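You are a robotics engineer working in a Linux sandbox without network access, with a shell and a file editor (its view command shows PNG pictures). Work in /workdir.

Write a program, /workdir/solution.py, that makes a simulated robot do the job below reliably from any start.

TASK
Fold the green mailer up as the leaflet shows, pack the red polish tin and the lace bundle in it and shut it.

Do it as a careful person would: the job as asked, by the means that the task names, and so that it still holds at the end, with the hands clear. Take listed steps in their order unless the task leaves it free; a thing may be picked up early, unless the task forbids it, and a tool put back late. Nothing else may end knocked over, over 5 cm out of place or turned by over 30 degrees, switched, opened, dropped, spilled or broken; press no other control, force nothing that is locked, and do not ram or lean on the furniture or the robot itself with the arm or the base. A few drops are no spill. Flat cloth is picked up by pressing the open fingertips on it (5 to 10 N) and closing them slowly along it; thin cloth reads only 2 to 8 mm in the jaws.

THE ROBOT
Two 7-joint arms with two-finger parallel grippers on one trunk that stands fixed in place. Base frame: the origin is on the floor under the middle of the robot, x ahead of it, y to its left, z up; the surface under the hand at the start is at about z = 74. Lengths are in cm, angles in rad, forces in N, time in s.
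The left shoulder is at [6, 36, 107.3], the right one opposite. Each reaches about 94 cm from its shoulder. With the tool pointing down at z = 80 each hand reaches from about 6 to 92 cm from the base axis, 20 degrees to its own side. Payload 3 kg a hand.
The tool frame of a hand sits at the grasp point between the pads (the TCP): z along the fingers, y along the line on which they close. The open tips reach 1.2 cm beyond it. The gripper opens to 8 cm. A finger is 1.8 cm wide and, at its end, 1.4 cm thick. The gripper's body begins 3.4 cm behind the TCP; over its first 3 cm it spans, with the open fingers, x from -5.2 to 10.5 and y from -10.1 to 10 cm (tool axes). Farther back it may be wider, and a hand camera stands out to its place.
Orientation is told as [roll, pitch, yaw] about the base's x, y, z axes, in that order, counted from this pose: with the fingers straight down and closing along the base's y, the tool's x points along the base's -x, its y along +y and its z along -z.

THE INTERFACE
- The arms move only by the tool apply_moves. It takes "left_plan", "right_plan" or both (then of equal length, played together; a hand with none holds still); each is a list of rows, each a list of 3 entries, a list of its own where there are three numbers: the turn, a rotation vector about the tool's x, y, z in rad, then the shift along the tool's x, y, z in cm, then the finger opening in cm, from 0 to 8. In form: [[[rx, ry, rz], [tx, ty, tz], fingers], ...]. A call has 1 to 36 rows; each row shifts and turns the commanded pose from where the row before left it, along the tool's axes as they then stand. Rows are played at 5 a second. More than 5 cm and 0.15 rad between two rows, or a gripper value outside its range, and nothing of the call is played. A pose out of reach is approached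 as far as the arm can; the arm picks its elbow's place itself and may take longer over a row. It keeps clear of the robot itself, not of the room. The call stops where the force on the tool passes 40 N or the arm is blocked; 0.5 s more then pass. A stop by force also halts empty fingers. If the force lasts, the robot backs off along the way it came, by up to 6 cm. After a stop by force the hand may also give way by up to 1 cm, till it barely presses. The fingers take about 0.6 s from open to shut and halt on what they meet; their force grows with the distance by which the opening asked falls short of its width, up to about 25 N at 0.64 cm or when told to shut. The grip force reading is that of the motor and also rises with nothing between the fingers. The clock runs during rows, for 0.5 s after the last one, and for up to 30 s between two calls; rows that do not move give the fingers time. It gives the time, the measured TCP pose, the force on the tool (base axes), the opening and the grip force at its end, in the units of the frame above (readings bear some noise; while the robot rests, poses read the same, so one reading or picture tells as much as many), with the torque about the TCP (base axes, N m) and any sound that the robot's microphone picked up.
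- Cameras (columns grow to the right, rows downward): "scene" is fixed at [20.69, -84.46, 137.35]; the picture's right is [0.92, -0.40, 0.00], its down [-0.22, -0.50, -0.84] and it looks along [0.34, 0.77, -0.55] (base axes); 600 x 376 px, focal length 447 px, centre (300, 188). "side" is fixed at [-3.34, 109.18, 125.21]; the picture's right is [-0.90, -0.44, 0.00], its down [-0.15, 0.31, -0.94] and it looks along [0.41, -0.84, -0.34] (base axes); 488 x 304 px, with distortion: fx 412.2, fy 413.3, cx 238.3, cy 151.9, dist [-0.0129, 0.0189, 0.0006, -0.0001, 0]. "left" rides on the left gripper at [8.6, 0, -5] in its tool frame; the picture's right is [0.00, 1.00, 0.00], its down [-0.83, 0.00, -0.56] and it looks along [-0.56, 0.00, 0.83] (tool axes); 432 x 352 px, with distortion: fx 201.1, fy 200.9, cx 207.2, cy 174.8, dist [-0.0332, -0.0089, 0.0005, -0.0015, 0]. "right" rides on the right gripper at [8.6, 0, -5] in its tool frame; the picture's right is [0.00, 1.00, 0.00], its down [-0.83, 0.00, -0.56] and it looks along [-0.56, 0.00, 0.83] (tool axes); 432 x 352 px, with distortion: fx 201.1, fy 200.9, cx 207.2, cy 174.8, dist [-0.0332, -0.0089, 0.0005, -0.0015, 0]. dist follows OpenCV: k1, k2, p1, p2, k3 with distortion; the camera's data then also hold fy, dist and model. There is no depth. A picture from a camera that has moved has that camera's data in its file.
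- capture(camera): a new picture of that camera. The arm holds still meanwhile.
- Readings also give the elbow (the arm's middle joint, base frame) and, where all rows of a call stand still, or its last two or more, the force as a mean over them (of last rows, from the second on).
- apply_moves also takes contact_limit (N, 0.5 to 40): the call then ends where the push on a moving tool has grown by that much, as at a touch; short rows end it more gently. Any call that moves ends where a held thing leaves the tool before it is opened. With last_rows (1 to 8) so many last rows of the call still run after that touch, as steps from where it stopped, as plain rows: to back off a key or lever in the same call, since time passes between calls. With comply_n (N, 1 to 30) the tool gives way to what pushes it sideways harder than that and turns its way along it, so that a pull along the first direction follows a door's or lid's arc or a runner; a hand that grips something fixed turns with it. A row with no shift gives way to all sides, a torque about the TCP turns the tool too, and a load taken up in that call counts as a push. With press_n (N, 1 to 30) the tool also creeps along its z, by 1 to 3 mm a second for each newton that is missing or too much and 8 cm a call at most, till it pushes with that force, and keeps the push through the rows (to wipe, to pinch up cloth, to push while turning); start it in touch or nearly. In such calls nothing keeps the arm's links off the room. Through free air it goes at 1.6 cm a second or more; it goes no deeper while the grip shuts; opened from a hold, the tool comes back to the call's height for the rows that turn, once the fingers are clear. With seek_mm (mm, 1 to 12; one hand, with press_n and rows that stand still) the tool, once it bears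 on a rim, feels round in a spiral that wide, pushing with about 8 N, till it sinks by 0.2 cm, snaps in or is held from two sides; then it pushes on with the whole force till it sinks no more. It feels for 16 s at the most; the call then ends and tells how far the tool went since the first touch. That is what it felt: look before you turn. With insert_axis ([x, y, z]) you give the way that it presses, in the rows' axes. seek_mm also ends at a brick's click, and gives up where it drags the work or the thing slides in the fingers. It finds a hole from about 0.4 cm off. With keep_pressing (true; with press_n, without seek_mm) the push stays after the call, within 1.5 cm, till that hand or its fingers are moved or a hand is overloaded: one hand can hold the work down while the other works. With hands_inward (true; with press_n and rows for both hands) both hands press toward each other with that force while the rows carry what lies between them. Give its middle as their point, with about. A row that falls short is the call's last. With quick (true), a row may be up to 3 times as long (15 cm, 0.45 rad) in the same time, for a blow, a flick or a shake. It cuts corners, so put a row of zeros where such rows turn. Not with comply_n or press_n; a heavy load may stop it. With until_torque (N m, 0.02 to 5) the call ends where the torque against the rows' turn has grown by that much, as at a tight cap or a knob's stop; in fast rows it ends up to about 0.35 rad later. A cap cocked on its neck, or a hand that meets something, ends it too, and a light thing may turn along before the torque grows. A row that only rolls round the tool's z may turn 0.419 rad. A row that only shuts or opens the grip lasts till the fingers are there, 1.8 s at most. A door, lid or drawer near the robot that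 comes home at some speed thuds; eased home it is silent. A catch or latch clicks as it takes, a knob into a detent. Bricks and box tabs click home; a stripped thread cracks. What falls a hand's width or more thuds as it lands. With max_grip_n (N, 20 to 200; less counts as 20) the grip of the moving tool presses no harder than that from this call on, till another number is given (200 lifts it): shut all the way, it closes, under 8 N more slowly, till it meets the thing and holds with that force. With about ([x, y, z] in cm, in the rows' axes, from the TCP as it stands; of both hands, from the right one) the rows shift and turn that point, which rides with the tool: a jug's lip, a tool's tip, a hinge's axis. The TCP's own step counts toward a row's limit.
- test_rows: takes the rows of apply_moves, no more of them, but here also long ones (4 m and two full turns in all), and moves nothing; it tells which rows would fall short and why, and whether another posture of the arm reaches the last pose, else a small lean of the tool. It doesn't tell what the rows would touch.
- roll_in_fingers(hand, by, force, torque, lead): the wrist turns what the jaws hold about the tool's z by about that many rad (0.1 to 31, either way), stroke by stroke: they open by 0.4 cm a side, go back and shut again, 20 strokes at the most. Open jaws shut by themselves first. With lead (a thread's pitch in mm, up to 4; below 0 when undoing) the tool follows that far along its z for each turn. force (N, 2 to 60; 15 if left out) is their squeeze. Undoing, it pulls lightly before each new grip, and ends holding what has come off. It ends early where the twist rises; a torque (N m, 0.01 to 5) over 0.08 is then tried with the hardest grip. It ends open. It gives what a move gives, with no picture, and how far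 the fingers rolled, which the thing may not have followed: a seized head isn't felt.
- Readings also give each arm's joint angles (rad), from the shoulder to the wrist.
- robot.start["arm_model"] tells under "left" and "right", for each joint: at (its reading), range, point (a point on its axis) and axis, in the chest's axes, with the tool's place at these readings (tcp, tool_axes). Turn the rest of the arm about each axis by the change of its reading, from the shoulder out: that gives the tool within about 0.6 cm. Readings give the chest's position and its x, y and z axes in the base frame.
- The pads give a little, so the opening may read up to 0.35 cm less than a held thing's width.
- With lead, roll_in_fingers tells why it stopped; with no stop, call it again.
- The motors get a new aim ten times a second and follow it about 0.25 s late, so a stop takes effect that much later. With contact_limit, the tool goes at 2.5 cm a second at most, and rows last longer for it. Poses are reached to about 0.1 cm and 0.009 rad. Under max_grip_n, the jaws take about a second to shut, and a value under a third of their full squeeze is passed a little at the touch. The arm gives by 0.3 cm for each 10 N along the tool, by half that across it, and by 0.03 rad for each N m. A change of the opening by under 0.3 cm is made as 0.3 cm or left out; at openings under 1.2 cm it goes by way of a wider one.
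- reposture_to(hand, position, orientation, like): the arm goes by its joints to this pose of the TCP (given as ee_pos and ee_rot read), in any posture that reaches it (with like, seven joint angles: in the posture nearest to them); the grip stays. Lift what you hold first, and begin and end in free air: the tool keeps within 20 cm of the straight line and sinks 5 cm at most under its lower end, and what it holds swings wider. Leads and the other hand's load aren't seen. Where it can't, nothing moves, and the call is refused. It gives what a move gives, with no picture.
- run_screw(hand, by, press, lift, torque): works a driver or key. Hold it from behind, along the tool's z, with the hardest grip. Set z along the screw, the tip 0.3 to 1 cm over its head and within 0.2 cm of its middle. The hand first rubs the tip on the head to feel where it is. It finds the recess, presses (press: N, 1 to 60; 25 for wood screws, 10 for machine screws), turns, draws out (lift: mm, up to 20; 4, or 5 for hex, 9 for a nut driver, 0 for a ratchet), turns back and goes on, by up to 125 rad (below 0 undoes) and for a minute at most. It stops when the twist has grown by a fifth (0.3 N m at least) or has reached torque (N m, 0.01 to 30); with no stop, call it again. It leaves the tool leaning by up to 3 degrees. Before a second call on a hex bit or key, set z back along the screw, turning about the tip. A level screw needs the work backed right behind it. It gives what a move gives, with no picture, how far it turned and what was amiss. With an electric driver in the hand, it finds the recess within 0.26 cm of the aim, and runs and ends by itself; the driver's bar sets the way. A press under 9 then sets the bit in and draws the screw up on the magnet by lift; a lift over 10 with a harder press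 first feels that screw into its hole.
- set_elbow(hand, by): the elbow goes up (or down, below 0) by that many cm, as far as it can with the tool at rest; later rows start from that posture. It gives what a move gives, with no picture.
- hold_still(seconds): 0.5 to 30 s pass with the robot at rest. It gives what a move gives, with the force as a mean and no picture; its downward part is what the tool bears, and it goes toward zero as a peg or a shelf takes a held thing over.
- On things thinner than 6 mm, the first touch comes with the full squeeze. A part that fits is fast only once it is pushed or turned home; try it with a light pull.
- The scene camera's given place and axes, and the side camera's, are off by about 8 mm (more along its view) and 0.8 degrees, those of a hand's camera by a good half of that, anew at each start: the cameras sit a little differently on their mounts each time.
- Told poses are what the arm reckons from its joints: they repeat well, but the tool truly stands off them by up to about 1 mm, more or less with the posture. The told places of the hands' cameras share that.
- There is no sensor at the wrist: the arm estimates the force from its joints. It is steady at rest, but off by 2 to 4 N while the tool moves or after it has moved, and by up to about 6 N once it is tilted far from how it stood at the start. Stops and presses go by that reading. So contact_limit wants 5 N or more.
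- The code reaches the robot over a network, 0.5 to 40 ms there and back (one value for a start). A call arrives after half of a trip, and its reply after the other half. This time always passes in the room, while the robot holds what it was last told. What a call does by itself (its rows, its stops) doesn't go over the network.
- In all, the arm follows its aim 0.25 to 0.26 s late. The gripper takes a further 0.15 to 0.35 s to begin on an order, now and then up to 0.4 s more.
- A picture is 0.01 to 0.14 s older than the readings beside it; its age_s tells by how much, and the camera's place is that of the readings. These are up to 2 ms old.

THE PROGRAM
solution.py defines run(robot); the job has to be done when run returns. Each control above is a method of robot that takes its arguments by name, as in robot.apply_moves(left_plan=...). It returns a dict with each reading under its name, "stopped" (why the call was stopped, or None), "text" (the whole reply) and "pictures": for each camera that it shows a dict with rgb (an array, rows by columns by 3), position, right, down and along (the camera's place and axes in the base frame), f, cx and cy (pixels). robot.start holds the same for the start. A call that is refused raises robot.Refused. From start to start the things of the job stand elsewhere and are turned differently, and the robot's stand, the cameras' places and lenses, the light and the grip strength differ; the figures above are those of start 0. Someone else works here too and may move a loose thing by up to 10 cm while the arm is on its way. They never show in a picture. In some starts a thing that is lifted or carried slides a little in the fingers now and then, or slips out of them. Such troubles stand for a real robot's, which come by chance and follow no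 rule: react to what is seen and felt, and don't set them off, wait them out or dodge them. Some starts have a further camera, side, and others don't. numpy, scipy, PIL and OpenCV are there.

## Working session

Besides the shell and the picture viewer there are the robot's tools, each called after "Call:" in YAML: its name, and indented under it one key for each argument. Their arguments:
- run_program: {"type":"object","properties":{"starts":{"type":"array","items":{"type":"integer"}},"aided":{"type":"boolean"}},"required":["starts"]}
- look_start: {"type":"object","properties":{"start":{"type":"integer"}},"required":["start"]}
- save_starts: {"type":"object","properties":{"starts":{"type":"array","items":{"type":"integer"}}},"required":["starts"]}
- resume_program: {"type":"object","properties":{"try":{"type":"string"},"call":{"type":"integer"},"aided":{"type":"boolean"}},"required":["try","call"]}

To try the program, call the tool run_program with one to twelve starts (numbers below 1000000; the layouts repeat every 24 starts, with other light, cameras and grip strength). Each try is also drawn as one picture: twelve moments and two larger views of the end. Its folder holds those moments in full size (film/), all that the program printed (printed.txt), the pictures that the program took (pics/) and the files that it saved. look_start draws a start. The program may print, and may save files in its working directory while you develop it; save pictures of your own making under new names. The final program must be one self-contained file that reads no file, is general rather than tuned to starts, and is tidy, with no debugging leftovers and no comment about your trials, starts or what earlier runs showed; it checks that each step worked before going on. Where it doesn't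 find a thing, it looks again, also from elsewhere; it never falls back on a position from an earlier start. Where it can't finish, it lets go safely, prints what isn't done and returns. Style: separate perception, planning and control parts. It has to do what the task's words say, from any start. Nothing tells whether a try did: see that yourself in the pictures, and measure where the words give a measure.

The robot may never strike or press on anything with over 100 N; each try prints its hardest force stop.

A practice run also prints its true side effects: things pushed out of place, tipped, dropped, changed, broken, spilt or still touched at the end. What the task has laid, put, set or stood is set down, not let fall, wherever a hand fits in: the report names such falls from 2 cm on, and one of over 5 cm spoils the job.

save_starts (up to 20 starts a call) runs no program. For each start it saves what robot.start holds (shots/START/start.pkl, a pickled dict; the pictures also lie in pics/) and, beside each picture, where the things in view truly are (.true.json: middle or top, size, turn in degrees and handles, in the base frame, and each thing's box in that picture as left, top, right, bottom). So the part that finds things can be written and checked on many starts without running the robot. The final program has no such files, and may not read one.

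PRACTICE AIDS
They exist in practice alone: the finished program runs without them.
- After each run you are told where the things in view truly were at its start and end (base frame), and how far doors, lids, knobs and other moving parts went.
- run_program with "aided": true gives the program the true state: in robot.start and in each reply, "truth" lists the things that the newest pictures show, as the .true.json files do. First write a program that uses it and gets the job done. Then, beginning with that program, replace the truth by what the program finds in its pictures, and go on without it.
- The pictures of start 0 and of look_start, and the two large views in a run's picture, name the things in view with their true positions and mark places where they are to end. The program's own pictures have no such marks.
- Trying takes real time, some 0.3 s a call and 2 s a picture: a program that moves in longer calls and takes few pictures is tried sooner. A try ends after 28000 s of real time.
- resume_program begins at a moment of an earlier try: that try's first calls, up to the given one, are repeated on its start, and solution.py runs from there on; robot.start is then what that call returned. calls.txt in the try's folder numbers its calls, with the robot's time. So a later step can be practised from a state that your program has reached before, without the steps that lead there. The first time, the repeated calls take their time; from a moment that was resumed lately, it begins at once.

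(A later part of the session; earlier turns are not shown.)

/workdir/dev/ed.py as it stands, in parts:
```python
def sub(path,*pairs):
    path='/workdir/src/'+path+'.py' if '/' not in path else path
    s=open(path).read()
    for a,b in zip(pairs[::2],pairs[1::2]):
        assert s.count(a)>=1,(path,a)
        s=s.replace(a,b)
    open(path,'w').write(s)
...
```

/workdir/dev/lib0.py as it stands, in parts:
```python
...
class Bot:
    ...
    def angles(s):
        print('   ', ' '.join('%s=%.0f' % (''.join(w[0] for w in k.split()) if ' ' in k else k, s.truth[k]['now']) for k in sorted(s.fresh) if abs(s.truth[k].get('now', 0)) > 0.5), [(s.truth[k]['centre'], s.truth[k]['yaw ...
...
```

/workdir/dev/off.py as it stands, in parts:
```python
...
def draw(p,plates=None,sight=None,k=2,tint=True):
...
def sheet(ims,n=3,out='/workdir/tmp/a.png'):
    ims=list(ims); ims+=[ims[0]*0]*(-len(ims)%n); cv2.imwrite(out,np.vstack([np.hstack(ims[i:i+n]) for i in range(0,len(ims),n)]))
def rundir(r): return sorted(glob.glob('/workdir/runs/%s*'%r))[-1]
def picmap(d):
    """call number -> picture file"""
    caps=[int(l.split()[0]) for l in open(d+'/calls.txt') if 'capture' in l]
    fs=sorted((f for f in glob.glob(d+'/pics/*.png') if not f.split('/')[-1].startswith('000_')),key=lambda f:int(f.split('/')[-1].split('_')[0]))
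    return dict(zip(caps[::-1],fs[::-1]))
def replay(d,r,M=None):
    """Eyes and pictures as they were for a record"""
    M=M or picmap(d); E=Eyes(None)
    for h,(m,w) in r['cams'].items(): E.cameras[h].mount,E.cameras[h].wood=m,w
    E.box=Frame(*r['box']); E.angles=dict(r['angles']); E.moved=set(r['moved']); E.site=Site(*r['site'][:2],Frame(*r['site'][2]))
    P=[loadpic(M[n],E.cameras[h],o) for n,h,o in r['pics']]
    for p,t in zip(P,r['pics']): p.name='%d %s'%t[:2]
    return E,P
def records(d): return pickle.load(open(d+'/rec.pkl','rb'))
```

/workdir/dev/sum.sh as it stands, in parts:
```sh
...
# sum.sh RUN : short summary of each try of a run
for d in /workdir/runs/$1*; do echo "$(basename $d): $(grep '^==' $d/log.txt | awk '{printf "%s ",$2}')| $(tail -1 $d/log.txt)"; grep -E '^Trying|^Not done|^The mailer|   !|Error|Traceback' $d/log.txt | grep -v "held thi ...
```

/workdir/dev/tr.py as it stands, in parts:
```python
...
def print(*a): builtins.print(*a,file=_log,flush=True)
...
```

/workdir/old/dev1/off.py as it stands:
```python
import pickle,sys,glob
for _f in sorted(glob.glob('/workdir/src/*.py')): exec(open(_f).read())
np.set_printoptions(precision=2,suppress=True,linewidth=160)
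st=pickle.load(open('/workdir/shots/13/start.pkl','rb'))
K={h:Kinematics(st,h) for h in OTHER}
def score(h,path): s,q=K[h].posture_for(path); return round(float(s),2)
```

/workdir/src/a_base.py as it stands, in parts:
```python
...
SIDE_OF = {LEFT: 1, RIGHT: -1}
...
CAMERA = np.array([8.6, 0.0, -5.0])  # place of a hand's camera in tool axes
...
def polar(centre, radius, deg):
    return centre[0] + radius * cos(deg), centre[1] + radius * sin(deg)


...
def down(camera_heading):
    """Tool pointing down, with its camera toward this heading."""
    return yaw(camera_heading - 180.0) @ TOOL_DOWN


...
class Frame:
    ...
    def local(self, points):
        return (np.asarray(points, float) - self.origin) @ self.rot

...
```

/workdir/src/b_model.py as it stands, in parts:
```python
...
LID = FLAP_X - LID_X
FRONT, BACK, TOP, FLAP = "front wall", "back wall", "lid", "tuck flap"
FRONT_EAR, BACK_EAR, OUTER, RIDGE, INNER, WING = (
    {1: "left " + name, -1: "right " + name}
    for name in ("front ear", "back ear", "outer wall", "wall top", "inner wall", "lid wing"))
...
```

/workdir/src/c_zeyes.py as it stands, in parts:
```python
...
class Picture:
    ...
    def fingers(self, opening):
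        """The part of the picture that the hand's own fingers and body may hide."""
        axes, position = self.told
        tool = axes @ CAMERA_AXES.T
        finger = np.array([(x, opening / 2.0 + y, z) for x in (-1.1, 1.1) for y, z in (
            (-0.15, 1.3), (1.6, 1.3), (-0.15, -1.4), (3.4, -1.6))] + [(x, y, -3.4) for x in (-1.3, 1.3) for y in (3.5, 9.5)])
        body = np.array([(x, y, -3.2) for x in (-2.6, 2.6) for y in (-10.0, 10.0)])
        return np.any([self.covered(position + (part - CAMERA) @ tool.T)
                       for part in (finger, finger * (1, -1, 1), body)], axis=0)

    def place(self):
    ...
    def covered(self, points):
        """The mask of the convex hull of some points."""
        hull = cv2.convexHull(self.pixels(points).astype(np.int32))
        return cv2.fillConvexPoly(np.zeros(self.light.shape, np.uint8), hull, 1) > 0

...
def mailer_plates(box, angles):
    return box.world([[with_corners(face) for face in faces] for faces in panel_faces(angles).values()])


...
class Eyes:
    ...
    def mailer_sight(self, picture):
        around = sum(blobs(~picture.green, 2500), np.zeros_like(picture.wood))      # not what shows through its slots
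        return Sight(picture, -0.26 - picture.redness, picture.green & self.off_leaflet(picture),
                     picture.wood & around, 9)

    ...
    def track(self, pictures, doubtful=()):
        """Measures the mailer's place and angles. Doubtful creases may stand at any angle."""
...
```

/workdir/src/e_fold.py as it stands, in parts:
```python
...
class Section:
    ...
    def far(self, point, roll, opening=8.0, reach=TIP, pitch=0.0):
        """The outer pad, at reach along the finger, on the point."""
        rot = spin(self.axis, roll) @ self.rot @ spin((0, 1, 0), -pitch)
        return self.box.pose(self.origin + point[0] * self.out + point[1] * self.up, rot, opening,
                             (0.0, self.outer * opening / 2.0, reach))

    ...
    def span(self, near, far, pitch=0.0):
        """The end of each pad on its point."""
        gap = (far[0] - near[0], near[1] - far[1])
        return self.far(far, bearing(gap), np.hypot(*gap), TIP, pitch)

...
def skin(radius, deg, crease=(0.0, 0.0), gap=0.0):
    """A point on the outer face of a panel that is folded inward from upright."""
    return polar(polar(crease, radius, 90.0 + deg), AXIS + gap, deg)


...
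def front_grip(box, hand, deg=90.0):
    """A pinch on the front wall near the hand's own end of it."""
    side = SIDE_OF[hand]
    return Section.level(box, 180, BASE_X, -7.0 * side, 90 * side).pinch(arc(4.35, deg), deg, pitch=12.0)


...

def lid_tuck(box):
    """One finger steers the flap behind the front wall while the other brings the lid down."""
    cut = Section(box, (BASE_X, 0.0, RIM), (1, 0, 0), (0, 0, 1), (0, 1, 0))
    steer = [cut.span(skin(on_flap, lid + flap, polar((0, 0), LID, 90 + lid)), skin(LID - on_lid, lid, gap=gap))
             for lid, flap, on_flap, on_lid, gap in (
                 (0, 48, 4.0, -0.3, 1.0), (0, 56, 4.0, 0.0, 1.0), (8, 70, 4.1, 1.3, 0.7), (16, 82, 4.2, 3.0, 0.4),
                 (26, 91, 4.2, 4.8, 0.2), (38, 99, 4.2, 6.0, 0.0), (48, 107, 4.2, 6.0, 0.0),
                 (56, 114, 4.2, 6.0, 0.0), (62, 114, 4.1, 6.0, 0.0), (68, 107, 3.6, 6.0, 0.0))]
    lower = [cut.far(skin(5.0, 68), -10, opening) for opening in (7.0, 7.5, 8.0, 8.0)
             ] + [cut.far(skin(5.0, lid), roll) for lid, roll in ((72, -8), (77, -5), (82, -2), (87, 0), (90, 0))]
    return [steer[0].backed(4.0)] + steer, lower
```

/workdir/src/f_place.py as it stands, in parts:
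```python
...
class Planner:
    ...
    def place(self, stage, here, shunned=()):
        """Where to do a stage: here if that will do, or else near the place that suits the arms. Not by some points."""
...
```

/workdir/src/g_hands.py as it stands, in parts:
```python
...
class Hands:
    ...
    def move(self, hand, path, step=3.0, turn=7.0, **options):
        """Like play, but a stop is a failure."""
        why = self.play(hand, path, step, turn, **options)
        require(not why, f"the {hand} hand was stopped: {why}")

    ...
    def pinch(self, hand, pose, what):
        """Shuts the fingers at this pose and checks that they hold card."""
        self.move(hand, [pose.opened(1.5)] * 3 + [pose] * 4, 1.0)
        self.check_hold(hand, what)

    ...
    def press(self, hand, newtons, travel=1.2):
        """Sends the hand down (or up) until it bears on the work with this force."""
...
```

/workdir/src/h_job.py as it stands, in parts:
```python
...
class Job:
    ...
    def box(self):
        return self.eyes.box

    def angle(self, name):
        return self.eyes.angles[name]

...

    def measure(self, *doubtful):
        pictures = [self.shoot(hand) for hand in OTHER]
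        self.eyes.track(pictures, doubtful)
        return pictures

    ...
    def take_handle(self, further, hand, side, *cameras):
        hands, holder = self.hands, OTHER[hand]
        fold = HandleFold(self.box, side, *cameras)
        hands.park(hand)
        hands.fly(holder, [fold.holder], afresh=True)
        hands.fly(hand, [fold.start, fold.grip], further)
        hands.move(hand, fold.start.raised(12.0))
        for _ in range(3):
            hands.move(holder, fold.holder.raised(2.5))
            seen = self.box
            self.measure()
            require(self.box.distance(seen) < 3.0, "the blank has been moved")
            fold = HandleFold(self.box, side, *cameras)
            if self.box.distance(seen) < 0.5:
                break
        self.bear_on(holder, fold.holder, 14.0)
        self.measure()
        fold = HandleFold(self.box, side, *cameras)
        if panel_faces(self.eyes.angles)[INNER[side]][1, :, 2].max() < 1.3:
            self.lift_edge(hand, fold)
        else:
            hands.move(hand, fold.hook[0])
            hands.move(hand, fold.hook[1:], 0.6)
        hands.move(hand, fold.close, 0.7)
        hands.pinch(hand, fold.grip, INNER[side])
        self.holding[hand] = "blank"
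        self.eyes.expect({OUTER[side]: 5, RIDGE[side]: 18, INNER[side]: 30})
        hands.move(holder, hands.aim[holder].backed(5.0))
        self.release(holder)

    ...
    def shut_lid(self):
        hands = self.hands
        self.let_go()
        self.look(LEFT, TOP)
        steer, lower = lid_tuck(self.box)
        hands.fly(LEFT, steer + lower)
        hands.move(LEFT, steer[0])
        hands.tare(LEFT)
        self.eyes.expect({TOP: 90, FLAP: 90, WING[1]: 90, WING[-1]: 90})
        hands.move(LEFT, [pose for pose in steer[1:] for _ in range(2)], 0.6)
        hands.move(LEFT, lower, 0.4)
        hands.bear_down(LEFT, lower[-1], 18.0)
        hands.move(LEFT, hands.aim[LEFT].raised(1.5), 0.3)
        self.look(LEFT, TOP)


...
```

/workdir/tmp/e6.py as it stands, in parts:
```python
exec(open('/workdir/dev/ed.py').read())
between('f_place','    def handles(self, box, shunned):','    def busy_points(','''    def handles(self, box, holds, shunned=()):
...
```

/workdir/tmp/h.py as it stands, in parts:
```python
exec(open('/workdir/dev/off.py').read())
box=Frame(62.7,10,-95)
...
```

View /workdir/tmp/a.png

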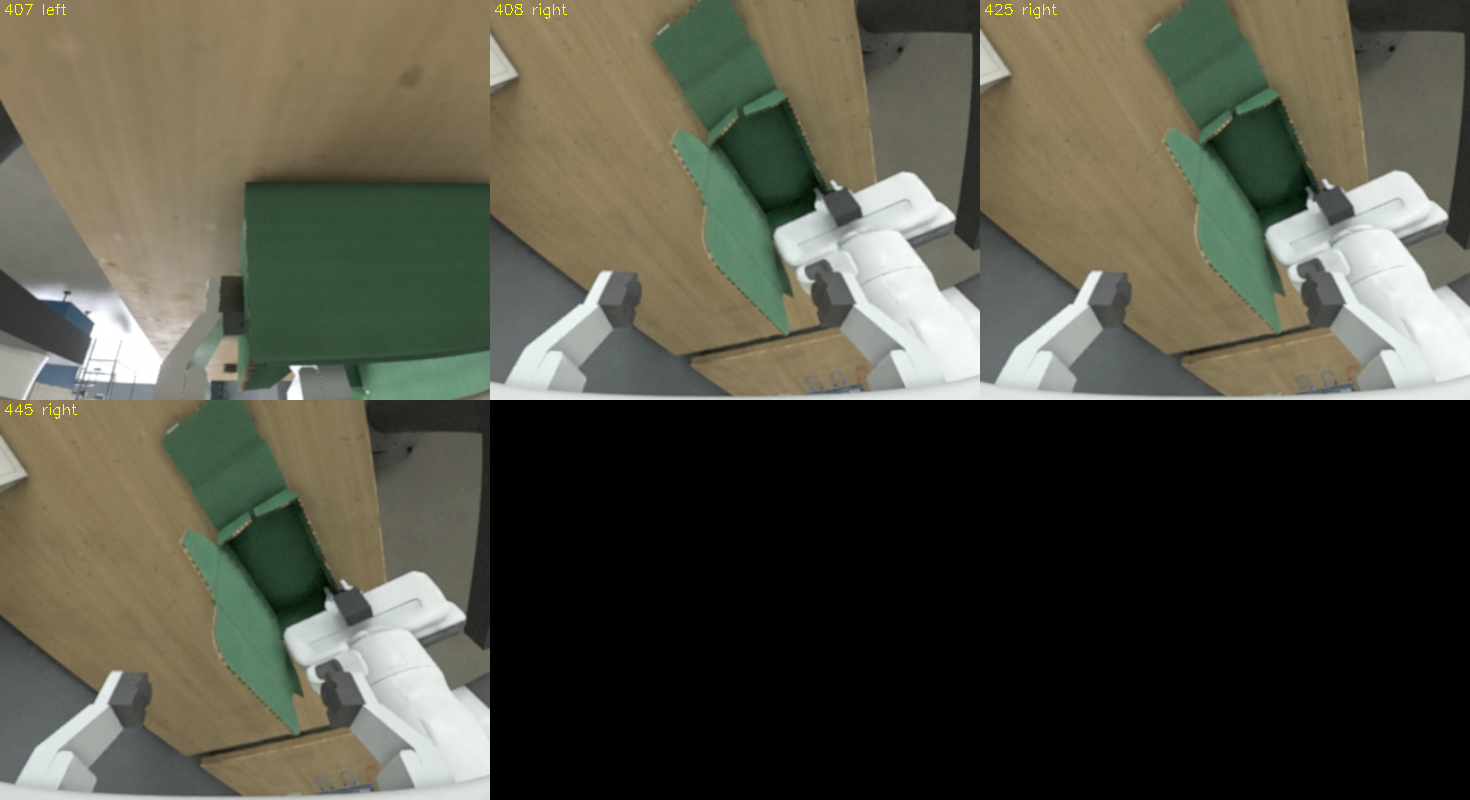

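```bash
cd /workdir && cat src/f_place.py src/d_arm.py
```

```text
# =========================================================================== planning: places

def aimed(target, camera, tilt, distance):
    """A hand pose whose camera sees a point over the fingers; tilt makes it look more steeply down."""
    rot = lean(camera, -tilt) @ down(camera)
    return Pose(target - rot @ (CAMERA + distance * np.array([-sin(24), 0.0, cos(24)])), rot, 8.0)


def viewing(box, hand, ahead=0.0):
    """The pose from which a hand's camera usually overlooks the mailer."""
    camera = 180.0 - 65.0 * SIDE_OF[hand]
    return Pose(box.world((ahead, 0.0, 0.0)) + 12.0 * toward(camera), down(camera), 8.0).over(OVERHEAD)


def inside_view(box):
    return aimed(box.origin, box.heading + 180.0, 20.0, 38.0)


def overviews(hand):
    """Views over the table: first those that between the two hands show most of it."""
    return [aimed(np.array([x, y * SIDE_OF[hand], TABLE]), 180.0, 28.0, distance)
            for x, y, distance in ((48, 22, 50), (63, 20, 50), (45, 44, 42), (50, 0, 42), (62, 40, 42))]


def calibration_views(box, hand):
    """Views of the flat blank from several sides and distances."""
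    return [aimed(box.world((5.0, 0.0, 0.0)), 180.0 - turn * SIDE_OF[hand], tilt, distance) for turn, tilt, distance in (
        (-10, 22, 42), (25, 15, 23), (55, 0, 34), (80, 10, 23), (115, 15, 38), (150, 25, 25), (-20, 10, 24))]


def approach(grip, opening=4.0):
    """The way along the fingers to astride a panel."""
    return [grip.opened(opening).backed(5.0), grip.opened(opening)]


def stroke_work(box):
    """The paths (hand, poses) of a stage of the job, for a mailer at this place."""
    back, handle = BackFold(box), HandleFold(box, -1)
    return [(LEFT, [back.start] + back.stroke), (RIGHT, [handle.start, handle.grip]), (LEFT, [handle.holder])]


def front_work(box):
    front, grip = FrontFold(box), HandleFold(box, -1).grip
    return [(RIGHT, [grip] + front.retreat(front.tilt(grip, front.TILT))), (LEFT, front.path())]


def back_work(box):
    back = BackFold(box)
    return [(LEFT, back.path(18)), (RIGHT, [back.holder]),
            (RIGHT, approach(front_grip(box, RIGHT, 55)) + [front_grip(box, RIGHT)]), (LEFT, [FrontFold(box).at(60)])]


def side_work(box, side):
    hand, holder = HAND_ON[side], HAND_ON[-side]
    return [(hand, ear_sweep(box, side, True)[0]), (hand, SideFold(box, side).path()),
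            (hand, back_ear_hook(box, side)[0]), (hand, ear_sweep(box, side, False)[0]),
            (holder, [front_grip(box, holder)]), (LEFT, approach(front_grip(box, LEFT)))]


def packing_work(box):
    grips = {(name, side): grasp(name, box.shifted(-9.0, 26.0 * side, 180), 0, OFFSET[name])
             for name, side in ((LACE, -1), (TIN, 1))}
    return [(HAND_ON[side], packing_way(box, name, side, grip, OFFSET[name])) for (name, side), grip in grips.items()
            ] + [(LEFT, [inside_view(box)]), (RIGHT, approach(side_grip(box, RIGHT)))]


def closing_work(box):
    return [(LEFT, sum(lid_tuck(box), [])),
            (LEFT, approach(flap_grip(box, 0, 0)) + [flap_grip(box, 0, deg) for deg in (55, 110)])
            ] + [(hand, path) for hand, side in SIDE_OF.items()
                 for path in (approach(side_grip(box, hand)), sum(wing_fold(box, side), []))]


# holds on the flat blank: hand, side and the heading of the hand's camera. The stages begin with the first.
HOLDS = list(itertools.product((RIGHT, LEFT), (-1, 1), (180, 0)))

# stage: its work, the place that suits the arms best, and the angles that the mailer has by then
STANDING = {FRONT: 90, BACK: 90, BACK_EAR[1]: -30, BACK_EAR[-1]: -30}
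HALF_DONE = {**STANDING, OUTER[1]: 90, RIDGE[1]: 90, INNER[1]: 90, FRONT_EAR[1]: 90, BACK_EAR[1]: 90}
OPEN_BOX = {**HALF_DONE, OUTER[-1]: 90, RIDGE[-1]: 90, INNER[-1]: 90, FRONT_EAR[-1]: 90, BACK_EAR[-1]: 90}
STAGES = {
    "stroke": (stroke_work, Frame(45, 7, 32), {}),
    "front": (front_work, Frame(45, 7, 32), {}),
    "back": (back_work, Frame(45, 7, 32), {}),
    1: (lambda box: side_work(box, 1), Frame(53, 8, 2), STANDING),
    -1: (lambda box: side_work(box, -1), Frame(53, 8, 2), HALF_DONE),
    "packing": (packing_work, Frame(53, 8, 2), OPEN_BOX),
    "closing": (closing_work, Frame(53, 8, 2), OPEN_BOX)}


def footprint(box, angles, count=3):
    """So many points along each edge of the mailer's panels."""
    corners = [faces[1] for faces in panel_faces(angles).values()]
    return box.world(np.vstack([c + i / count * (np.roll(c, 1, 0) - c) for c in corners for i in range(count)]))


def surroundings(box):
    """Points of the table around the folded box, where a hand has no room to pick a thing up."""
    return box.world([(x, y, 0.0) for x in range(-12, 21, 4) for y in range(-20, 21, 4)])


def crowds(box, point):
    return np.linalg.norm(surroundings(box) - point, axis=1).min() < 3.0


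def grasp(name, place, turn, offset, tilt=0.0):
    """The open fingers astride a loose thing, offset along it toward the camera and leaning away from that."""
    return place.pose(offset * toward(turn) + (0.0, 0.0, 0.55 + sin(tilt)), lean(turn, -tilt) @ down(turn),
                      8.0 if name == TIN else 6.0)


def parking_way(spot, grip):
    """Toward the robot first, which is away from the leaflet."""
    x, y, _ = spot - grip.p
    return [grip.shifted(shift) for shift in ((0, 0, CARRIED), (min(x + 5.0, 0.0), 0, CARRIED), (x, y, CARRIED), (x, y, 0))]


def packing_way(box, name, side, grip, offset):
    """Low round the lid's wing, over the rim from the front, and down into one half of the box.

    The hand's body has to stay over the rim and off the lid; so the lace bundle goes in aslant, held near its end.
    It clears the rim even if its free end droops.
    """
    slot = box.shifted(-1.2, 3.4 * side, 180) if name == TIN else box.shifted(0.25, 3.2 * side, 180 - 29 * side)
    put = grasp(name, slot, 0.0, offset).raised(1.65)
    x, y, z = box.local(grip.raised(CARRIED).p)
    if abs(y) > 14.0:
        low = [Pose(box.world((x, np.sign(y) * max(abs(y), 26.0), z)), grip.rot, 0.0)] * int(x > -9.0) + [
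            Pose(box.world((-9.0, np.sign(y) * 26.0, z)), put.rot, 0.0)]
    else:
        low = [Pose(box.world((min(x, -19.0), y, z)), put.rot, 0.0)]
    return [grip.raised(CARRIED)] + low + [
        low[-1].raised(11.5 - CARRIED), put.raised(9.5).shifted(box.rot @ (-4.0, 0.0, 0.0)), put.raised(5.6), put]


class Planner:
    """Chooses where on the table the work is done, so that the arms reach it and keep off the leaflet."""

    GOOD = 0.25     # ease of the arms at which the search ends

    def __init__(self, arms, site):
        self.arms, self.site = arms, site

    def ease(self, work, needed=0.0):
        """The worst ease of the arms over some work, less near the leaflet; below 0 where it cannot be done."""
        paths = [self.arms[hand].way_up(path[0])[::-1] + path for hand, path in work]
        hulls = [pose.hull() for path in paths for pose in dense(path[0], path, 5.0, 20.0)]
        worst = 0.125 * (self.site.leaflet_gap(np.vstack(hulls)) - 1.0)
        for hand, path in work:
            if worst < needed:
                break
            worst = min(worst, self.arms[hand].posture_for(path)[0])
        return worst

    def place(self, stage, here, shunned=()):
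        """Where to do a stage: here if that will do, or else near the place that suits the arms. Not by some points."""
        work, best_place, angles = STAGES[stage]
        grid = itertools.product(range(-15, 16, 3), range(-18, 31, 3), range(-50, 21, 5))
        places = [Frame(*best_place.origin[:2] + (x, y), best_place.heading + turn) for x, y, turn in grid]
        places.sort(key=lambda p: p.distance(best_place, 25.0) + 1.5 * max(0.0, 12.0 - self.site.inset(p.origin)))
        best = (0.0, None)
        for count, place in enumerate([here] * (here.distance(best_place, 25.0) < 12.0) + places):
            if best[0] > self.GOOD * (1.0 - count / len(places)):
                break
            if (self.site.inset(place.origin) > 7.0 and self.site.leaflet_gap(footprint(place, angles)) > 3.0
                    and not any(crowds(place, point) for point in shunned)):
                ease = self.ease(work(place), best[0])
                for off in (1.0, -1.0):             # the mailer never gets there exactly
                    if ease > best[0]:
                        ease = min(ease, 4.0 * self.ease(work(place.shifted(0.7 * off, -0.7 * off, 1.5 * off))))
                if ease > best[0]:
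                    best = (ease, place)
        require(best[1], "there is no room on the table for the work")
        return best[1]

    def routes(self, box, goal, angles):
        """The ways, as frames, by which the mailer gets to a goal without brushing the leaflet."""
        needed = min(2.8, *(self.site.leaflet_gap(footprint(end, angles)) for end in (box, goal))) - 0.3
        pivots = [goal.origin + (x, y, 0) for x, y in ((0, 0), (0, 8), (8, 0), (0, 16), (8, 10), (8, -10), (16, 0))]
        turns = [[Frame(x, y, box.heading), Frame(x, y, goal.heading)] for x, y, _ in pivots]
        for stops in [[]] + [[start.blend(end, 0.5)] for start, end in turns[:2]] + turns:
            legs = zip([box] + stops, stops + [goal])
            frames = [a.blend(b, share) for a, b in legs
                      for share in np.linspace(0.0, 1.0, 2 + int(a.distance(b, 25.0) / 4.0))[1:]]
            if all(self.site.leaflet_gap(footprint(frame, angles)) > needed and self.site.inset(frame.origin) > 4.0
                   for frame in frames[::-1]):
                yield frames

    def route(self, box, goal, angles):
        frames = next(self.routes(box, goal, angles), None)
        require(frames, "the mailer cannot be brought past the leaflet")
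        return frames

    def handles(self, box, holds, shunned=()):
        """The ways (a hold, and the heading of the other hand's camera) to take the flat blank, with their merit."""
        ways = []
        for hold in holds:
            hand, options = hold[0], []
            for way in (hold + (-90,), hold + (90,)):
                fold = HandleFold(box, *way[1:])
                room = min(self.arms[hand].room_for(fold.holder, fold.start),
                           self.arms[OTHER[hand]].room_for(fold.start, fold.holder))
                if room > 6.0 and self.site.inset(fold.start.p) > -3.0:
                    work = [(hand, [fold.start, fold.grip]), (OTHER[hand], [fold.holder])]
                    ease = min(self.ease(work), (room - 5.0) / 25.0, self.GOOD)
                    options.append((ease * (1.0 if way[3] < 0 else 0.7) - 0.12 * shunned.count(way), way))
            ways += sorted(options)[-1:]
        return sorted(ways, reverse=True)

    def haul(self, box, ways, goal, angles, needed):
        """One of some ways to take the blank, and a route along which that hand gets it to a goal; or None."""
        for merit, way in ways:
            hand, fold = way[0], HandleFold(box, *way[1:])
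            if merit > needed and self.ease([(hand, [box.carried(fold.grip, goal)])], needed) > needed:
                for route in itertools.islice(self.routes(box, goal, angles), 6):
                    drag = [fold.start, fold.grip] + [box.carried(fold.grip, frame) for frame in route]
                    if self.ease([(hand, drag)], needed) > needed:
                        return way, route
        return None

    def next_haul(self, box, goal, angles, shunned):
        """To the goal by the usual hold; else to where that is possible; else as far round as can be."""
        turn = wrap(goal.heading - box.heading)
        stops = [Frame(*goal.origin[:2] + spot, goal.heading - np.sign(turn) * short)
                 for spot in itertools.product((0, 6, -5, 12), (0, 8, -8, 16))
                 for short in (*range(-15, int(abs(turn)), 15), abs(turn))]
        stops.sort(key=lambda stop: stop.distance(goal, 35.0))

        def hauls(ways):
            for needed in (0.15, 0.02):
                yield self.haul(box, [way for way in ways if way[1][:3] == HOLDS[0]], goal, angles, needed)
            for needed, stop in itertools.product((0.15, 0.05), stops):
                if self.haul(stop, self.handles(stop, HOLDS[:1]), goal, angles, needed):
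                    yield self.haul(box, ways, stop, angles, needed)
            for needed, stop in itertools.product((0.15, 0.02), stops):
                if stop.distance(box) > 4.0:
                    yield self.haul(box, ways, stop, angles, needed)

        for failed in [shunned] + [()] * bool(shunned):
            for haul in filter(None, hauls(self.handles(box, HOLDS, failed))):
                return haul
        raise Failure("neither hand can take the blank")

    def busy_points(self, route, places, angles, way=None):
        """Points low over the table that the mailer and the hands pass, along a route and until the box is packed."""
        points, box = [footprint(frame, angles) for frame in route], route[-1]
        if way:
            points += [HandleFold(frame, *way[1:]).grip.hull() for frame in route]
            points += [HandleFold(route[0], *way[1:]).start.hull()]
        for stage, place in places.items():
            angles = {**angles, **STAGES[stage][2]}
            points += [footprint(frame, angles) for frame in self.route(box, place, angles)]
            points += [pose.hull() for _, path in STAGES[stage][0](place) for pose in path]
            box = place
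        points = np.vstack(points + [surroundings(box)])
        return points[points[:, 2] < TABLE + 4.5, :2]

    def transfer(self, name, place, way, packing, obstacles=np.zeros((0, 3))):
        """How easily a loose thing can be taken along a way, by which hand and with which grasp."""
        hands = [hand for hand in OTHER if SIDE_OF[hand] * place.origin[1] > -12.0]
        hands.sort(key=lambda hand: -SIDE_OF[hand] * place.origin[1])
        turns = (0, 180) if name == LACE else (0, 45, -45, 90, -90, 180)
        best = (0.0, None, None)
        for tilt, hand, turn in itertools.product((0,) if packing else (0, 22), hands, turns):
            style = (turn, OFFSET[name] * packing, tilt)
            grip = grasp(name, place, *style)
            if grip.touches(obstacles):
                continue
            ease = self.ease([(hand, [grip.raised(9.0), grip] + way(hand, grip))], best[0])
            if ease > best[0]:
                best = (ease, hand, style)
            if ease > self.GOOD:
                break
        return best

    def parking(self, name, place, busy, box, obstacles):
        """The nearest place for a loose thing that is clear of some points, and from which it can be packed."""
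        spots = np.array(list(itertools.product(range(28, 75, 3), range(-57, 61, 3), (TABLE,))))
        spots = [spot for spot in spots[np.argsort(np.linalg.norm(spots - place.origin, axis=1))]
                 if self.site.inset(spot) > 8.0 and self.site.leaflet_gap(spot[None]) > 13.0
                 and np.linalg.norm(busy - spot[:2], axis=1).min() > RADIUS[name] + 5.0
                 and all(np.linalg.norm((spot - arm.shoulder)[:2]) > 30.0 for arm in self.arms.values())]
        best = (0.0, None)
        for spot in spots[:12] + spots[12:60:4]:
            ease = self.transfer(name, Frame(*spot[:2], place.heading), lambda hand, grip: packing_way(
                box, name, SIDE_OF[hand], grip, OFFSET[name]), True)[0]
            if ease > best[0]:
                ease = min(ease, self.transfer(
                    name, place, lambda hand, grip: parking_way(spot, grip), False, obstacles)[0])
                best = max(best, (ease, spot), key=lambda option: option[0])
            if best[0] > self.GOOD:
                break
        require(best[0] > 0.0, f"there is no free place for the {name}")
        return best[1]


# ============================================================================ planning: arms

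CROSS = np.cross(np.eye(3)[:, None], np.eye(3))      # the cross product as a tensor
DAMPING = 1e-3 * np.eye(6)


class Kinematics:
    """One arm, from the model that the robot tells at the start."""

    def __init__(self, start, hand):
        model = start["arm_model"][hand]
        axes, chest = np.array(start["chest axes"]).T, np.array(start["chest position"])
        self.zero, self.limits = np.array(model["at"]), np.array(model["range"])
        self.lines, self.twists = [], []
        for point, axis in zip(model["point"] @ axes.T + chest, model["axis"] @ axes.T):
            axis, twist = axis / np.linalg.norm(axis), np.zeros((4, 4))
            twist[:3] = np.c_[np.cross(np.eye(3), axis), np.cross(point, axis)]
            self.lines.append(np.array([(*point, 1.0), (*axis, 0.0)]).T)
            self.twists.append((twist, twist @ twist))
        self.tcp, self.tool = axes @ model["tcp"] + chest, axes @ np.array(model["tool_axes"]).T
        self.hand, self.shoulder = hand, self.lines[1][:3, 0]

    def extension(self, pose):
        """How far out from the shoulder the wrist is, seen from above."""
        return float(np.hypot(*(pose.p - WRIST * pose.rot[:, 2] - self.shoulder)[:2]))

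    def room_for(self, other, pose):
        """How far the other hand is to its own side of this arm, which reaches to a pose. Seen from above."""
        line, offset = (pose.p - self.shoulder)[:2], (other.p - self.shoulder)[:2]
        if offset @ line > line @ line:
            return float(np.linalg.norm(offset - line))
        return SIDE_OF[self.hand] * (line[1] * offset[0] - line[0] * offset[1]) / np.linalg.norm(line)

    def parked(self, pose):
        """The pose with this orientation that has the wrist over the parking place."""
        return Pose(np.add(PARK[self.hand], (0.0, 0.0, WRIST)), pose.rot, pose.opening).backed(-WRIST)

    def way_up(self, pose):
        """The poses by which the hand leaves a pose upward. Near its shoulder it has to go outward as well."""
        cramped = 37.0 - self.extension(pose)
        if cramped < 0.0:
            return [pose.over(OVERHEAD)]
        outward = toward(bearing(self.parked(pose).p - pose.p))
        return [pose.over(TABLE + 11.0), pose.over(OVERHEAD).shifted(1.2 * cramped * outward)]

    def eased(self, pose):
        """A pose a little higher, and nearer to the middle of the arm's reach."""
        outward = toward(bearing(pose.backed(WRIST).p - self.shoulder))
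        return pose.shifted(5.0 * np.sign(50.0 - self.extension(pose)) * outward).raised(1.5)

    def forward(self, q):
        """The TCP, the tool's axes, and for each joint a point on its axis and that axis."""
        move, placed = np.eye(4), []
        for angle, (across, square), line in zip(q - self.zero, self.twists, self.lines):
            placed.append(move @ line)
            move = move + move @ (math.sin(angle) * across + (1.0 - math.cos(angle)) * square)
        points, axes = np.array(placed)[:, :3].transpose(2, 0, 1)
        return move[:3, :3] @ self.tcp + move[:3, 3], move[:3, :3] @ self.tool, points, axes

    def solve(self, pose, q, rounds=8, swivel=None):
        """Least joint motion from q to the pose; with swivel, the elbow is drawn that far out."""
        for i in range(rounds):
            p, rot, points, axes = self.forward(q)
            error = np.concatenate([(pose.p - p) / 30.0, rotvec(pose.rot @ rot.T)])
            steering = swivel is not None and i < rounds - 6
            if error @ error < 1e-6 and not steering:
                break
            jac = np.concatenate([np.einsum("ijk,nj,nk->in", CROSS, axes, (p - points) / 30.0), axes.T])
            inverse = np.linalg.solve(jac @ jac.T + DAMPING, jac).T
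            step = inverse @ error
            if steering:
                step += (np.eye(7)[2] - inverse @ jac[:, 2]) * (swivel - q[2])
            q = (q + step * min(1.0, 0.5 / (abs(step).max() + 1e-9))).clip(*self.limits.T)
        return q, math.sqrt(error @ error), points

    def ease(self, q, points, pose):
        """How far a posture is from joint limits, singularities, the robot's body, and a low or inward elbow."""
        limit = np.minimum(q - self.limits[:, 0], self.limits[:, 1] - q).min()
        _, outward, up = (points[3] - points[0]) * (1, SIDE_OF[self.hand], 1)
        body = min(4.0 * (2.88 - q[3]), (self.extension(pose) - 22.0) / 8.0)
        return min(limit + 0.25, 0.8 * q[5], 0.5 * (q[3] - 0.4), body, (up + 10.0) / 25.0, (outward + 25.0) / 25.0)

    def follow(self, q, poses):
        """The worst ease along a path that is tracked from q, and the last posture."""
        worst = 9.0
        for pose in poses:
            q, error, points = self.solve(pose, q)
            worst = min(worst, self.ease(q, points, pose) if error < 4e-3 else -error)
            if worst < 0.0:
                break
        return worst, q

    def posture_for(self, path):
        """How well the arm can follow a path (below 0: not at all), and the parked posture in which to set out."""
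        way = self.way_up(path[0])[::-1]
        legs = (dense(self.parked(path[0]), [self.parked(path[0]), way[0]], 8.0, 20.0),
                dense(way[0], way[1:] + path[:1], 8.0, 20.0), dense(path[0], path, 8.0, 20.0))
        best = (-9.0, None)
        for low, swivel, (roll, twist) in itertools.product((2, 1), (1.1, 0.7, 0.2), ((-1, -2.4), (-1, 0.6), (1, -0.8))):
            before, after = sum(legs[:low], []), sum(legs[low:], [])
            seed = np.array([0.2 - 0.5 * swivel, 0.4 + 0.6 * swivel, swivel, 2.0, roll * swivel, 1.1, twist])
            q = self.solve(before[-1], seed, 24, swivel)[0]
            score = self.follow(q, after)[0]
            if score > best[0] + 0.02:
                on_the_way, q = self.follow(q, before[::-1])
                best = max(best, (min(score, 1.5 * on_the_way), q), key=lambda option: option[0])
            if best[0] > 0.45:
                break
        return best
```

```bash
cd /workdir && cat > tmp/v.py <<'E'
exec(open('/workdir/dev/off.py').read())
d=rundir(sys.argv[1]); M=picmap(d); ims=[]
for c in sys.argv[2:]:
    r=[r for r in records(d) if r['kind']=='track' and r['pics'][-1][0]==int(c)][0]
    E,P=replay(d,r,M); before=dict(E.angles); E.track(P,r['doubtful'])
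    print({k:(round(before[k]),round(v)) for k,v in E.angles.items()})
    for p in P:
        print('cam',E.box.local(p.place()[1]))
        ims.append(draw(p,mailer_plates(E.box,E.angles),E.mailer_sight(p)))
sheet(ims,2)
E
OMP_NUM_THREADS=1 python3 tmp/v.py 090_start39 405
```

```text
{'front wall': (90, 89), 'back wall': (89, 90), 'lid': (-1, -1), 'tuck flap': (2, 2), 'left front ear': (90, 90), 'left back ear': (90, 90), 'left outer wall': (91, 91), 'left wall top': (90, 90), 'left inner wall': (90, 90), 'left lid wing': (0, 0), 'right front ear': (82, 9), 'right back ear': (80, 80), 'right outer wall': (-1, -1), 'right wall top': (6, 6), 'right inner wall': (11, 11), 'right lid wing': (2, 1)}
cam [-6.24 16.47  7.42]
cam [ -2.42 -17.78  34.27]
```

View /workdir/tmp/a.png

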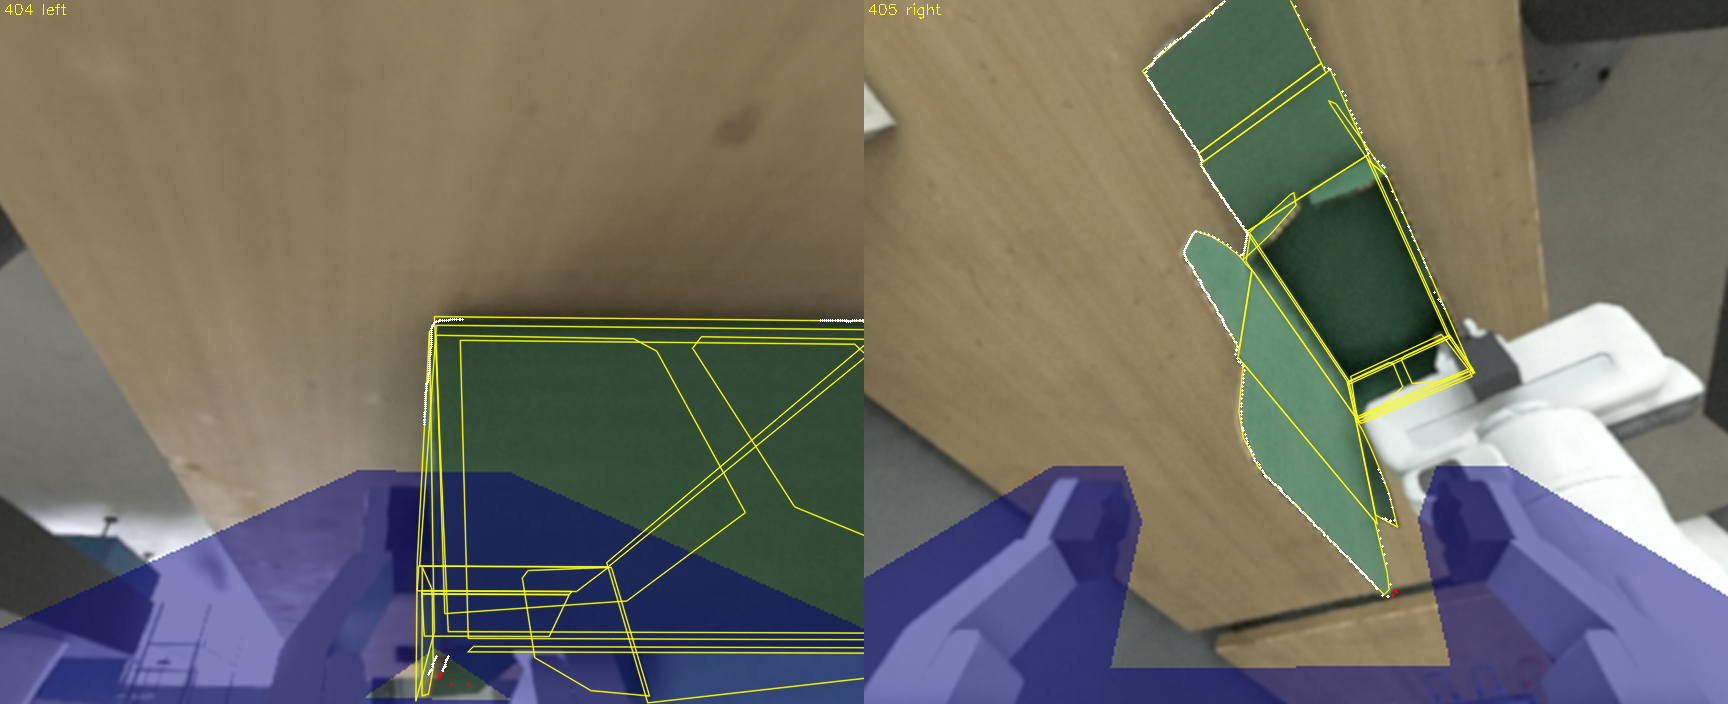

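```bash
cd /workdir && grep -E '^(10[7-9]|11[0-9]|12[0-4]) ' runs/090_start44/detail.txt | cut -c1-170 | sed 's/stopped in row/STOP/'; echo; grep -E '^(9[3-9]|10[0-8]) ' runs/090_start49/detail.txt | cut -c1-170| sed 's/stopped in row/STOP/'; echo; grep -h 'passed its limit' runs/089*/detail.txt runs/090*/detail.txt | awk '{print $2}' | sed 's/:[0-9]*//' | sort | uniq -c
```

```text
107 press:1364/bear_on L(0.0,-19.4,14.4)F[-1  2  1]/8.00 R*(-0.1,3.2,1.7)F[-3  3 10]/5.57  box-0.0,0.0,0  
108 press:1364/bear_on L(0.0,-19.4,14.4)F[-1  2  2]/8.00 R*(-0.1,3.2,1.7)F[-4  3 13]/5.57  box-0.0,0.0,0  
111 lift_edge:1634/take_handle L*(-0.1,-19.4,2.4)F[-1  2  0]/8.00 R(-0.1,3.2,1.7)F[-4  3 13]/5.57  box0.0,0.1,-0  
112 lift_edge:1636/take_handle L*(-0.0,-19.5,1.5)F[2 2 5]/7.97 R(-0.1,3.2,1.7)F[-4  3 13]/5.57  box0.0,0.1,-0  
113 lift_edge:1639/take_handle L*(0.1,-18.6,1.5)F[ -2 -13   1]/8.00 R(-0.0,3.3,1.7)F[-4  7 13]/5.60  box0.1,0.3,-0  
114 lift_edge:1640/take_handle L*(0.1,-18.3,3.0)F[ 1 -9 -2]/8.00 R(-0.0,3.3,1.7)F[-3  7 13]/5.57 riw=7 rwt=7 box0.1,0.4,-0  
115 lift_edge:1643/take_handle L*(-0.1,-18.8,1.5)F[0 0 2]/8.00 R(-0.0,3.3,1.7)F[-3  5 12]/5.60 riw=1 rwt=1 box0.1,0.4,-0  
116 press:1364/lift_edge L(-0.1,-18.8,1.5)F[0 0 2]/8.00 R*(-0.0,3.3,1.7)F[-4  7 20]/5.60  box0.1,0.4,-0  
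117 lift_edge:1647/take_handle L*(0.0,-18.5,1.5)F[  0 -15   0]/8.00 R(-0.0,3.3,1.7)F[-3  8 21]/5.60  box0.1,0.4,-0  
118 lift_edge:1648/take_handle L*(0.1,-18.4,1.6)F[ 0 -1  0]/8.00 R(0.0,3.3,1.7)F[0 1 1]/5.60  box0.1,0.6,-0  STOP 2 (right hand): the force on the tool passed i
119 press:1364/lift_edge L(0.1,-18.5,1.6)F[ 0 -1  0]/8.00 R*(-0.0,3.3,1.7)F[-2  2 13]/5.60  box0.1,0.6,-0  
120 lift_edge:1648/take_handle L*(-0.0,-17.8,6.4)F[ 1 -6  0]/8.00 R(0.0,3.3,1.7)F[-2  4 13]/5.60 riw=15 rwt=15 row=4 box0.1,0.6,-0  
121 take_handle:1624/hold_handle L*(0.0,-17.9,6.5)F[ 0 -1 -1]/8.00 R(-0.0,3.3,1.7)F[0 0 1]/5.60 riw=0 rwt=0 row=-0 box0.2,1.1,-0  STOP 2 (right hand): the force
122 press:1364/take_handle L(0.0,-17.8,6.6)F[0 1 0]/8.00 R*(-0.0,3.4,1.7)F[-1  1  9]/5.60  box0.2,1.2,-0  
123 take_handle:1624/hold_handle L*(-0.0,-18.5,4.6)F[ 0  2 -1]/1.95 R(0.0,3.4,1.7)F[0 1 9]/5.60  box0.2,1.2,-0  
124 pinch:1351/take_handle L*(-0.0,-19.2,4.4)F[0 1 1]/0.00 R(0.0,3.4,1.7)F[-1  1  8]/5.60  box0.2,1.2,-0  

93 press:1364/bear_on L*(0.1,3.5,1.7)F[ 0  2 13]/5.56 R(0.1,-19.7,14.3)F[ 1 -1  0]/7.99  box-0.0,-0.1,0  
96 lift_edge:1634/take_handle L(0.1,3.4,1.7)F[ 0  2 14]/5.56 R*(-0.0,-19.6,2.4)F[1 0 2]/7.99  box-0.0,-0.1,0  
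97 lift_edge:1636/take_handle L(0.1,3.4,1.7)F[ 0  2 13]/5.56 R*(0.1,-19.7,1.4)F[ 0 -2  9]/7.99  box-0.0,-0.1,0  
98 lift_edge:1639/take_handle L(0.1,3.6,1.7)F[ 0  4 13]/5.56 R*(0.1,-18.7,1.4)F[ -1 -15   5]/7.99  box0.0,0.2,0  
99 lift_edge:1640/take_handle L(0.1,3.6,1.7)F[-1  7 15]/5.56 R*(0.1,-18.4,2.8)F[-1 -9 -1]/7.99 riw=5 rwt=6 box0.0,0.4,-0  
100 lift_edge:1643/take_handle L(0.1,3.5,1.7)F[-1  4 14]/5.56 R*(0.0,-19.2,1.5)F[-2 -1  3]/7.99 riw=1 rwt=1 box0.1,0.3,-0  
101 press:1364/lift_edge L*(0.1,3.5,1.7)F[-1  5 20]/5.56 R(0.0,-19.1,1.4)F[-2 -1  3]/7.99  box0.1,0.3,-0  
102 lift_edge:1647/take_handle L(0.1,3.5,1.7)F[-1  5 20]/5.56 R*(0.1,-18.6,1.4)F[ -3 -18   6]/8.02  box0.1,0.3,-0  
103 lift_edge:1648/take_handle L(0.1,3.6,1.7)F[ 1 -3  3]/5.56 R*(0.1,-18.5,1.4)F[-2  0 -1]/7.99  box0.0,0.5,-0  STOP 2 (left hand): the force on the tool passed
104 press:1364/lift_edge L*(0.1,3.6,1.7)F[ 0 -1 15]/5.56 R(0.1,-18.5,1.4)F[-2  0 -1]/7.99  box0.0,0.5,-0  
105 lift_edge:1648/take_handle L(0.1,3.7,1.7)F[-2  2 14]/5.56 R*(-0.0,-17.6,6.3)F[ 0 -2 -3]/7.99  box0.0,0.6,-0  
106 take_handle:1624/hold_handle L(0.1,3.6,1.7)F[-1  2 14]/5.56 R*(0.0,-18.7,4.5)F[-1  1  0]/2.05  box0.1,0.5,-0  
107 pinch:1351/take_handle L(0.1,3.6,1.7)F[-1  2 14]/5.56 R*(-0.1,-19.3,4.3)F[-1  1  0]/0.00  box0.1,0.5,-0  
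108 release:1545/let_go L(0.1,3.6,1.7)F[-1  3 14]/5.56 R*(-0.0,-21.9,8.0)F[-2  2 -1]/3.00  box0.1,0.5,-0  

      4 lift_edge/take_handle
      7 pinch/take_handle
      4 take/hold_front
      4 take_handle/hold_handle
```

```bash
cd /workdir && cat dev/ed.py && cat > tmp/e.py <<'E'
exec(open('/workdir/dev/ed.py').read())
sub('e_fold','''    """A pinch on the front wall near the hand's own end of it."""
    side = SIDE_OF[hand]
''','''    """A pinch on the front wall near the hand's own end of it, steep enough for the hand to clear the table."""
    side, deg = SIDE_OF[hand], max(deg, 60.0)
''')
sub('e_fold','''def lid_tuck(box):
    """One finger steers the flap behind the front wall while the other brings the lid down."""
''','''def lid_tuck(box, begin=0.0):
    """One finger steers the flap behind the front wall while the other brings the lid down from an angle."""
''')
sub('e_fold','''    steer = [cut.span(skin(on_flap, lid + flap, polar((0, 0), LID, 90 + lid)), skin(LID - on_lid, lid, gap=gap))
             for lid, flap, on_flap, on_lid, gap in (
                 (0, 48, 4.0, -0.3, 1.0), (0, 56, 4.0, 0.0, 1.0), (8, 70, 4.1, 1.3, 0.7), (16, 82, 4.2, 3.0, 0.4),
                 (26, 91, 4.2, 4.8, 0.2), (38, 99, 4.2, 6.0, 0.0), (48, 107, 4.2, 6.0, 0.0),
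                 (56, 114, 4.2, 6.0, 0.0), (62, 114, 4.1, 6.0, 0.0), (68, 107, 3.6, 6.0, 0.0))]
    lower = [cut.far(skin(5.0, 68), -10, opening) for opening in (7.0, 7.5, 8.0, 8.0)
             ] + [cut.far(skin(5.0, lid), roll) for lid, roll in ((72, -8), (77, -5), (82, -2), (87, 0), (90, 0))]
''','''
    def pads(lid, flap, on_flap, on_lid, gap):
        lid = max(lid, min(begin, 54.0))
        return cut.span(skin(on_flap, lid + flap, polar((0, 0), LID, 90 + lid)), skin(LID - on_lid, lid, gap=gap))

    steer = [pads(*row) for row in (
        (0, 40, 4.0, -0.3, 1.0), (0, 56, 4.0, 0.0, 1.0), (8, 70, 4.1, 1.4, 0.7), (16, 82, 4.2, 3.2, 0.4),
        (26, 91, 4.2, 5.2, 0.2), (38, 101, 4.2, 6.5, 0.0), (47, 111, 4.2, 6.5, 0.0), (55, 120, 4.2, 6.5, 0.0),
        (62, 119, 4.1, 6.5, 0.0), (68, 109, 3.6, 6.5, 0.0))]
    lower = [cut.far(skin(4.5, 68), -10, opening) for opening in (7.0, 7.5, 8.0, 8.0)
             ] + [cut.far(skin(4.5, lid), roll) for lid, roll in ((72, -8), (77, -5), (82, -2), (87, 0), (90, 0))]
''')
sub('h_job','''        steer, lower = lid_tuck(self.box)
''','''        steer, lower = lid_tuck(self.box, self.angle(BACK) - 90.0 + self.angle(TOP))
''')
sub('h_job','''        hands.move(hand, fold.close, 0.7)
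        hands.pinch(hand, fold.grip, INNER[side])
        self.holding[hand] = "blank"
''','''        hands.move(hand, fold.close, 0.7)
        hands.press(holder, 7.0)
        hands.pinch(hand, fold.grip, INNER[side])
        self.holding[hand] = "blank"
''')
sub('c_zeyes','''        return np.any([self.covered(position + (part - CAMERA) @ tool.T)
                       for part in (finger, finger * (1, -1, 1), body)], axis=0)
''','''        parts = [finger, finger * (1, -1, 1)]
        parts = [np.vstack(parts)] if opening < 1.5 else parts
        return np.any([self.covered(position + (part - CAMERA) @ tool.T) for part in parts + [body]], axis=0)
''')
E
python3 tmp/e.py; grep -h '  site' runs/089*/log.txt runs/090*/log.txt | awk '{print $(NF-3),$(NF-2),$(NF-1),$NF}' | sort | uniq -c
```

```text
def sub(path,*pairs):
    path='/workdir/src/'+path+'.py' if '/' not in path else path
    s=open(path).read()
    for a,b in zip(pairs[::2],pairs[1::2]):
        assert s.count(a)>=1,(path,a)
        s=s.replace(a,b)
    open(path,'w').write(s)
def between(path,a,b,new):
    path='/workdir/src/'+path+'.py' if '/' not in path else path
    s=open(path).read(); i=s.index(a); j=s.index(b,i+1) if b else len(s)
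    open(path,'w').write(s[:i]+new+s[j:])
      2 (53.0,8.0,-3) (47.0,8.0,-3) (53.0,8.0,2) (53.0,29.0,-3)
      1 (53.0,8.0,-3) (50.0,8.0,-8) (53.0,8.0,2) (47.0,-4.0,-13)
      1 (53.0,8.0,2) (50.0,26.0,-3) (53.0,8.0,2) (53.0,29.0,-3)
      1 (53.0,8.0,2) (50.0,5.0,-3) (50.0,5.0,-3) (50.0,17.0,-18)
      1 (53.0,8.0,2) (50.0,5.0,-3) (50.0,5.0,-3) (50.0,23.0,-8)
      1 (53.0,8.0,2) (50.0,8.0,-8) (53.0,8.0,2) (47.0,-4.0,-13)
      1 (53.0,8.0,2) (50.0,8.0,-8) (53.0,8.0,2) (50.0,20.0,-13)
      1 (53.0,8.0,2) (53.0,5.0,2) (53.0,5.0,2) (50.0,17.0,-18)
      1 (53.0,8.0,2) (53.0,8.0,7) (53.0,8.0,7) (50.0,11.0,-3)
      2 (53.0,8.0,2) (53.0,8.0,7) (53.0,8.0,7) (50.0,11.0,-8)
      1 (53.0,8.0,2) (53.0,8.0,7) (53.0,8.0,7) (50.0,14.0,-13)
      1 (53.0,8.0,2) (53.0,8.0,7) (53.0,8.0,7) (50.0,2.0,-8)
      2 (53.0,8.0,2) (53.0,8.0,7) (53.0,8.0,7) (50.0,8.0,-3)
      1 (53.0,8.0,2) (53.0,8.0,7) (53.0,8.0,7) (53.0,11.0,2)
      1 (53.0,8.0,2) (53.0,8.0,7) (53.0,8.0,7) (53.0,11.0,7)
      3 (53.0,8.0,2) (53.0,8.0,7) (53.0,8.0,7) (53.0,17.0,-3)
      1 (53.0,8.0,2) (53.0,8.0,7) (53.0,8.0,7) (53.0,8.0,-3)
      1 (53.0,8.0,2) (53.0,8.0,7) (53.0,8.0,7) (53.0,8.0,7)
      1 (53.0,8.0,2) (56.0,8.0,2) (56.0,8.0,2) (56.0,8.0,2)
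```

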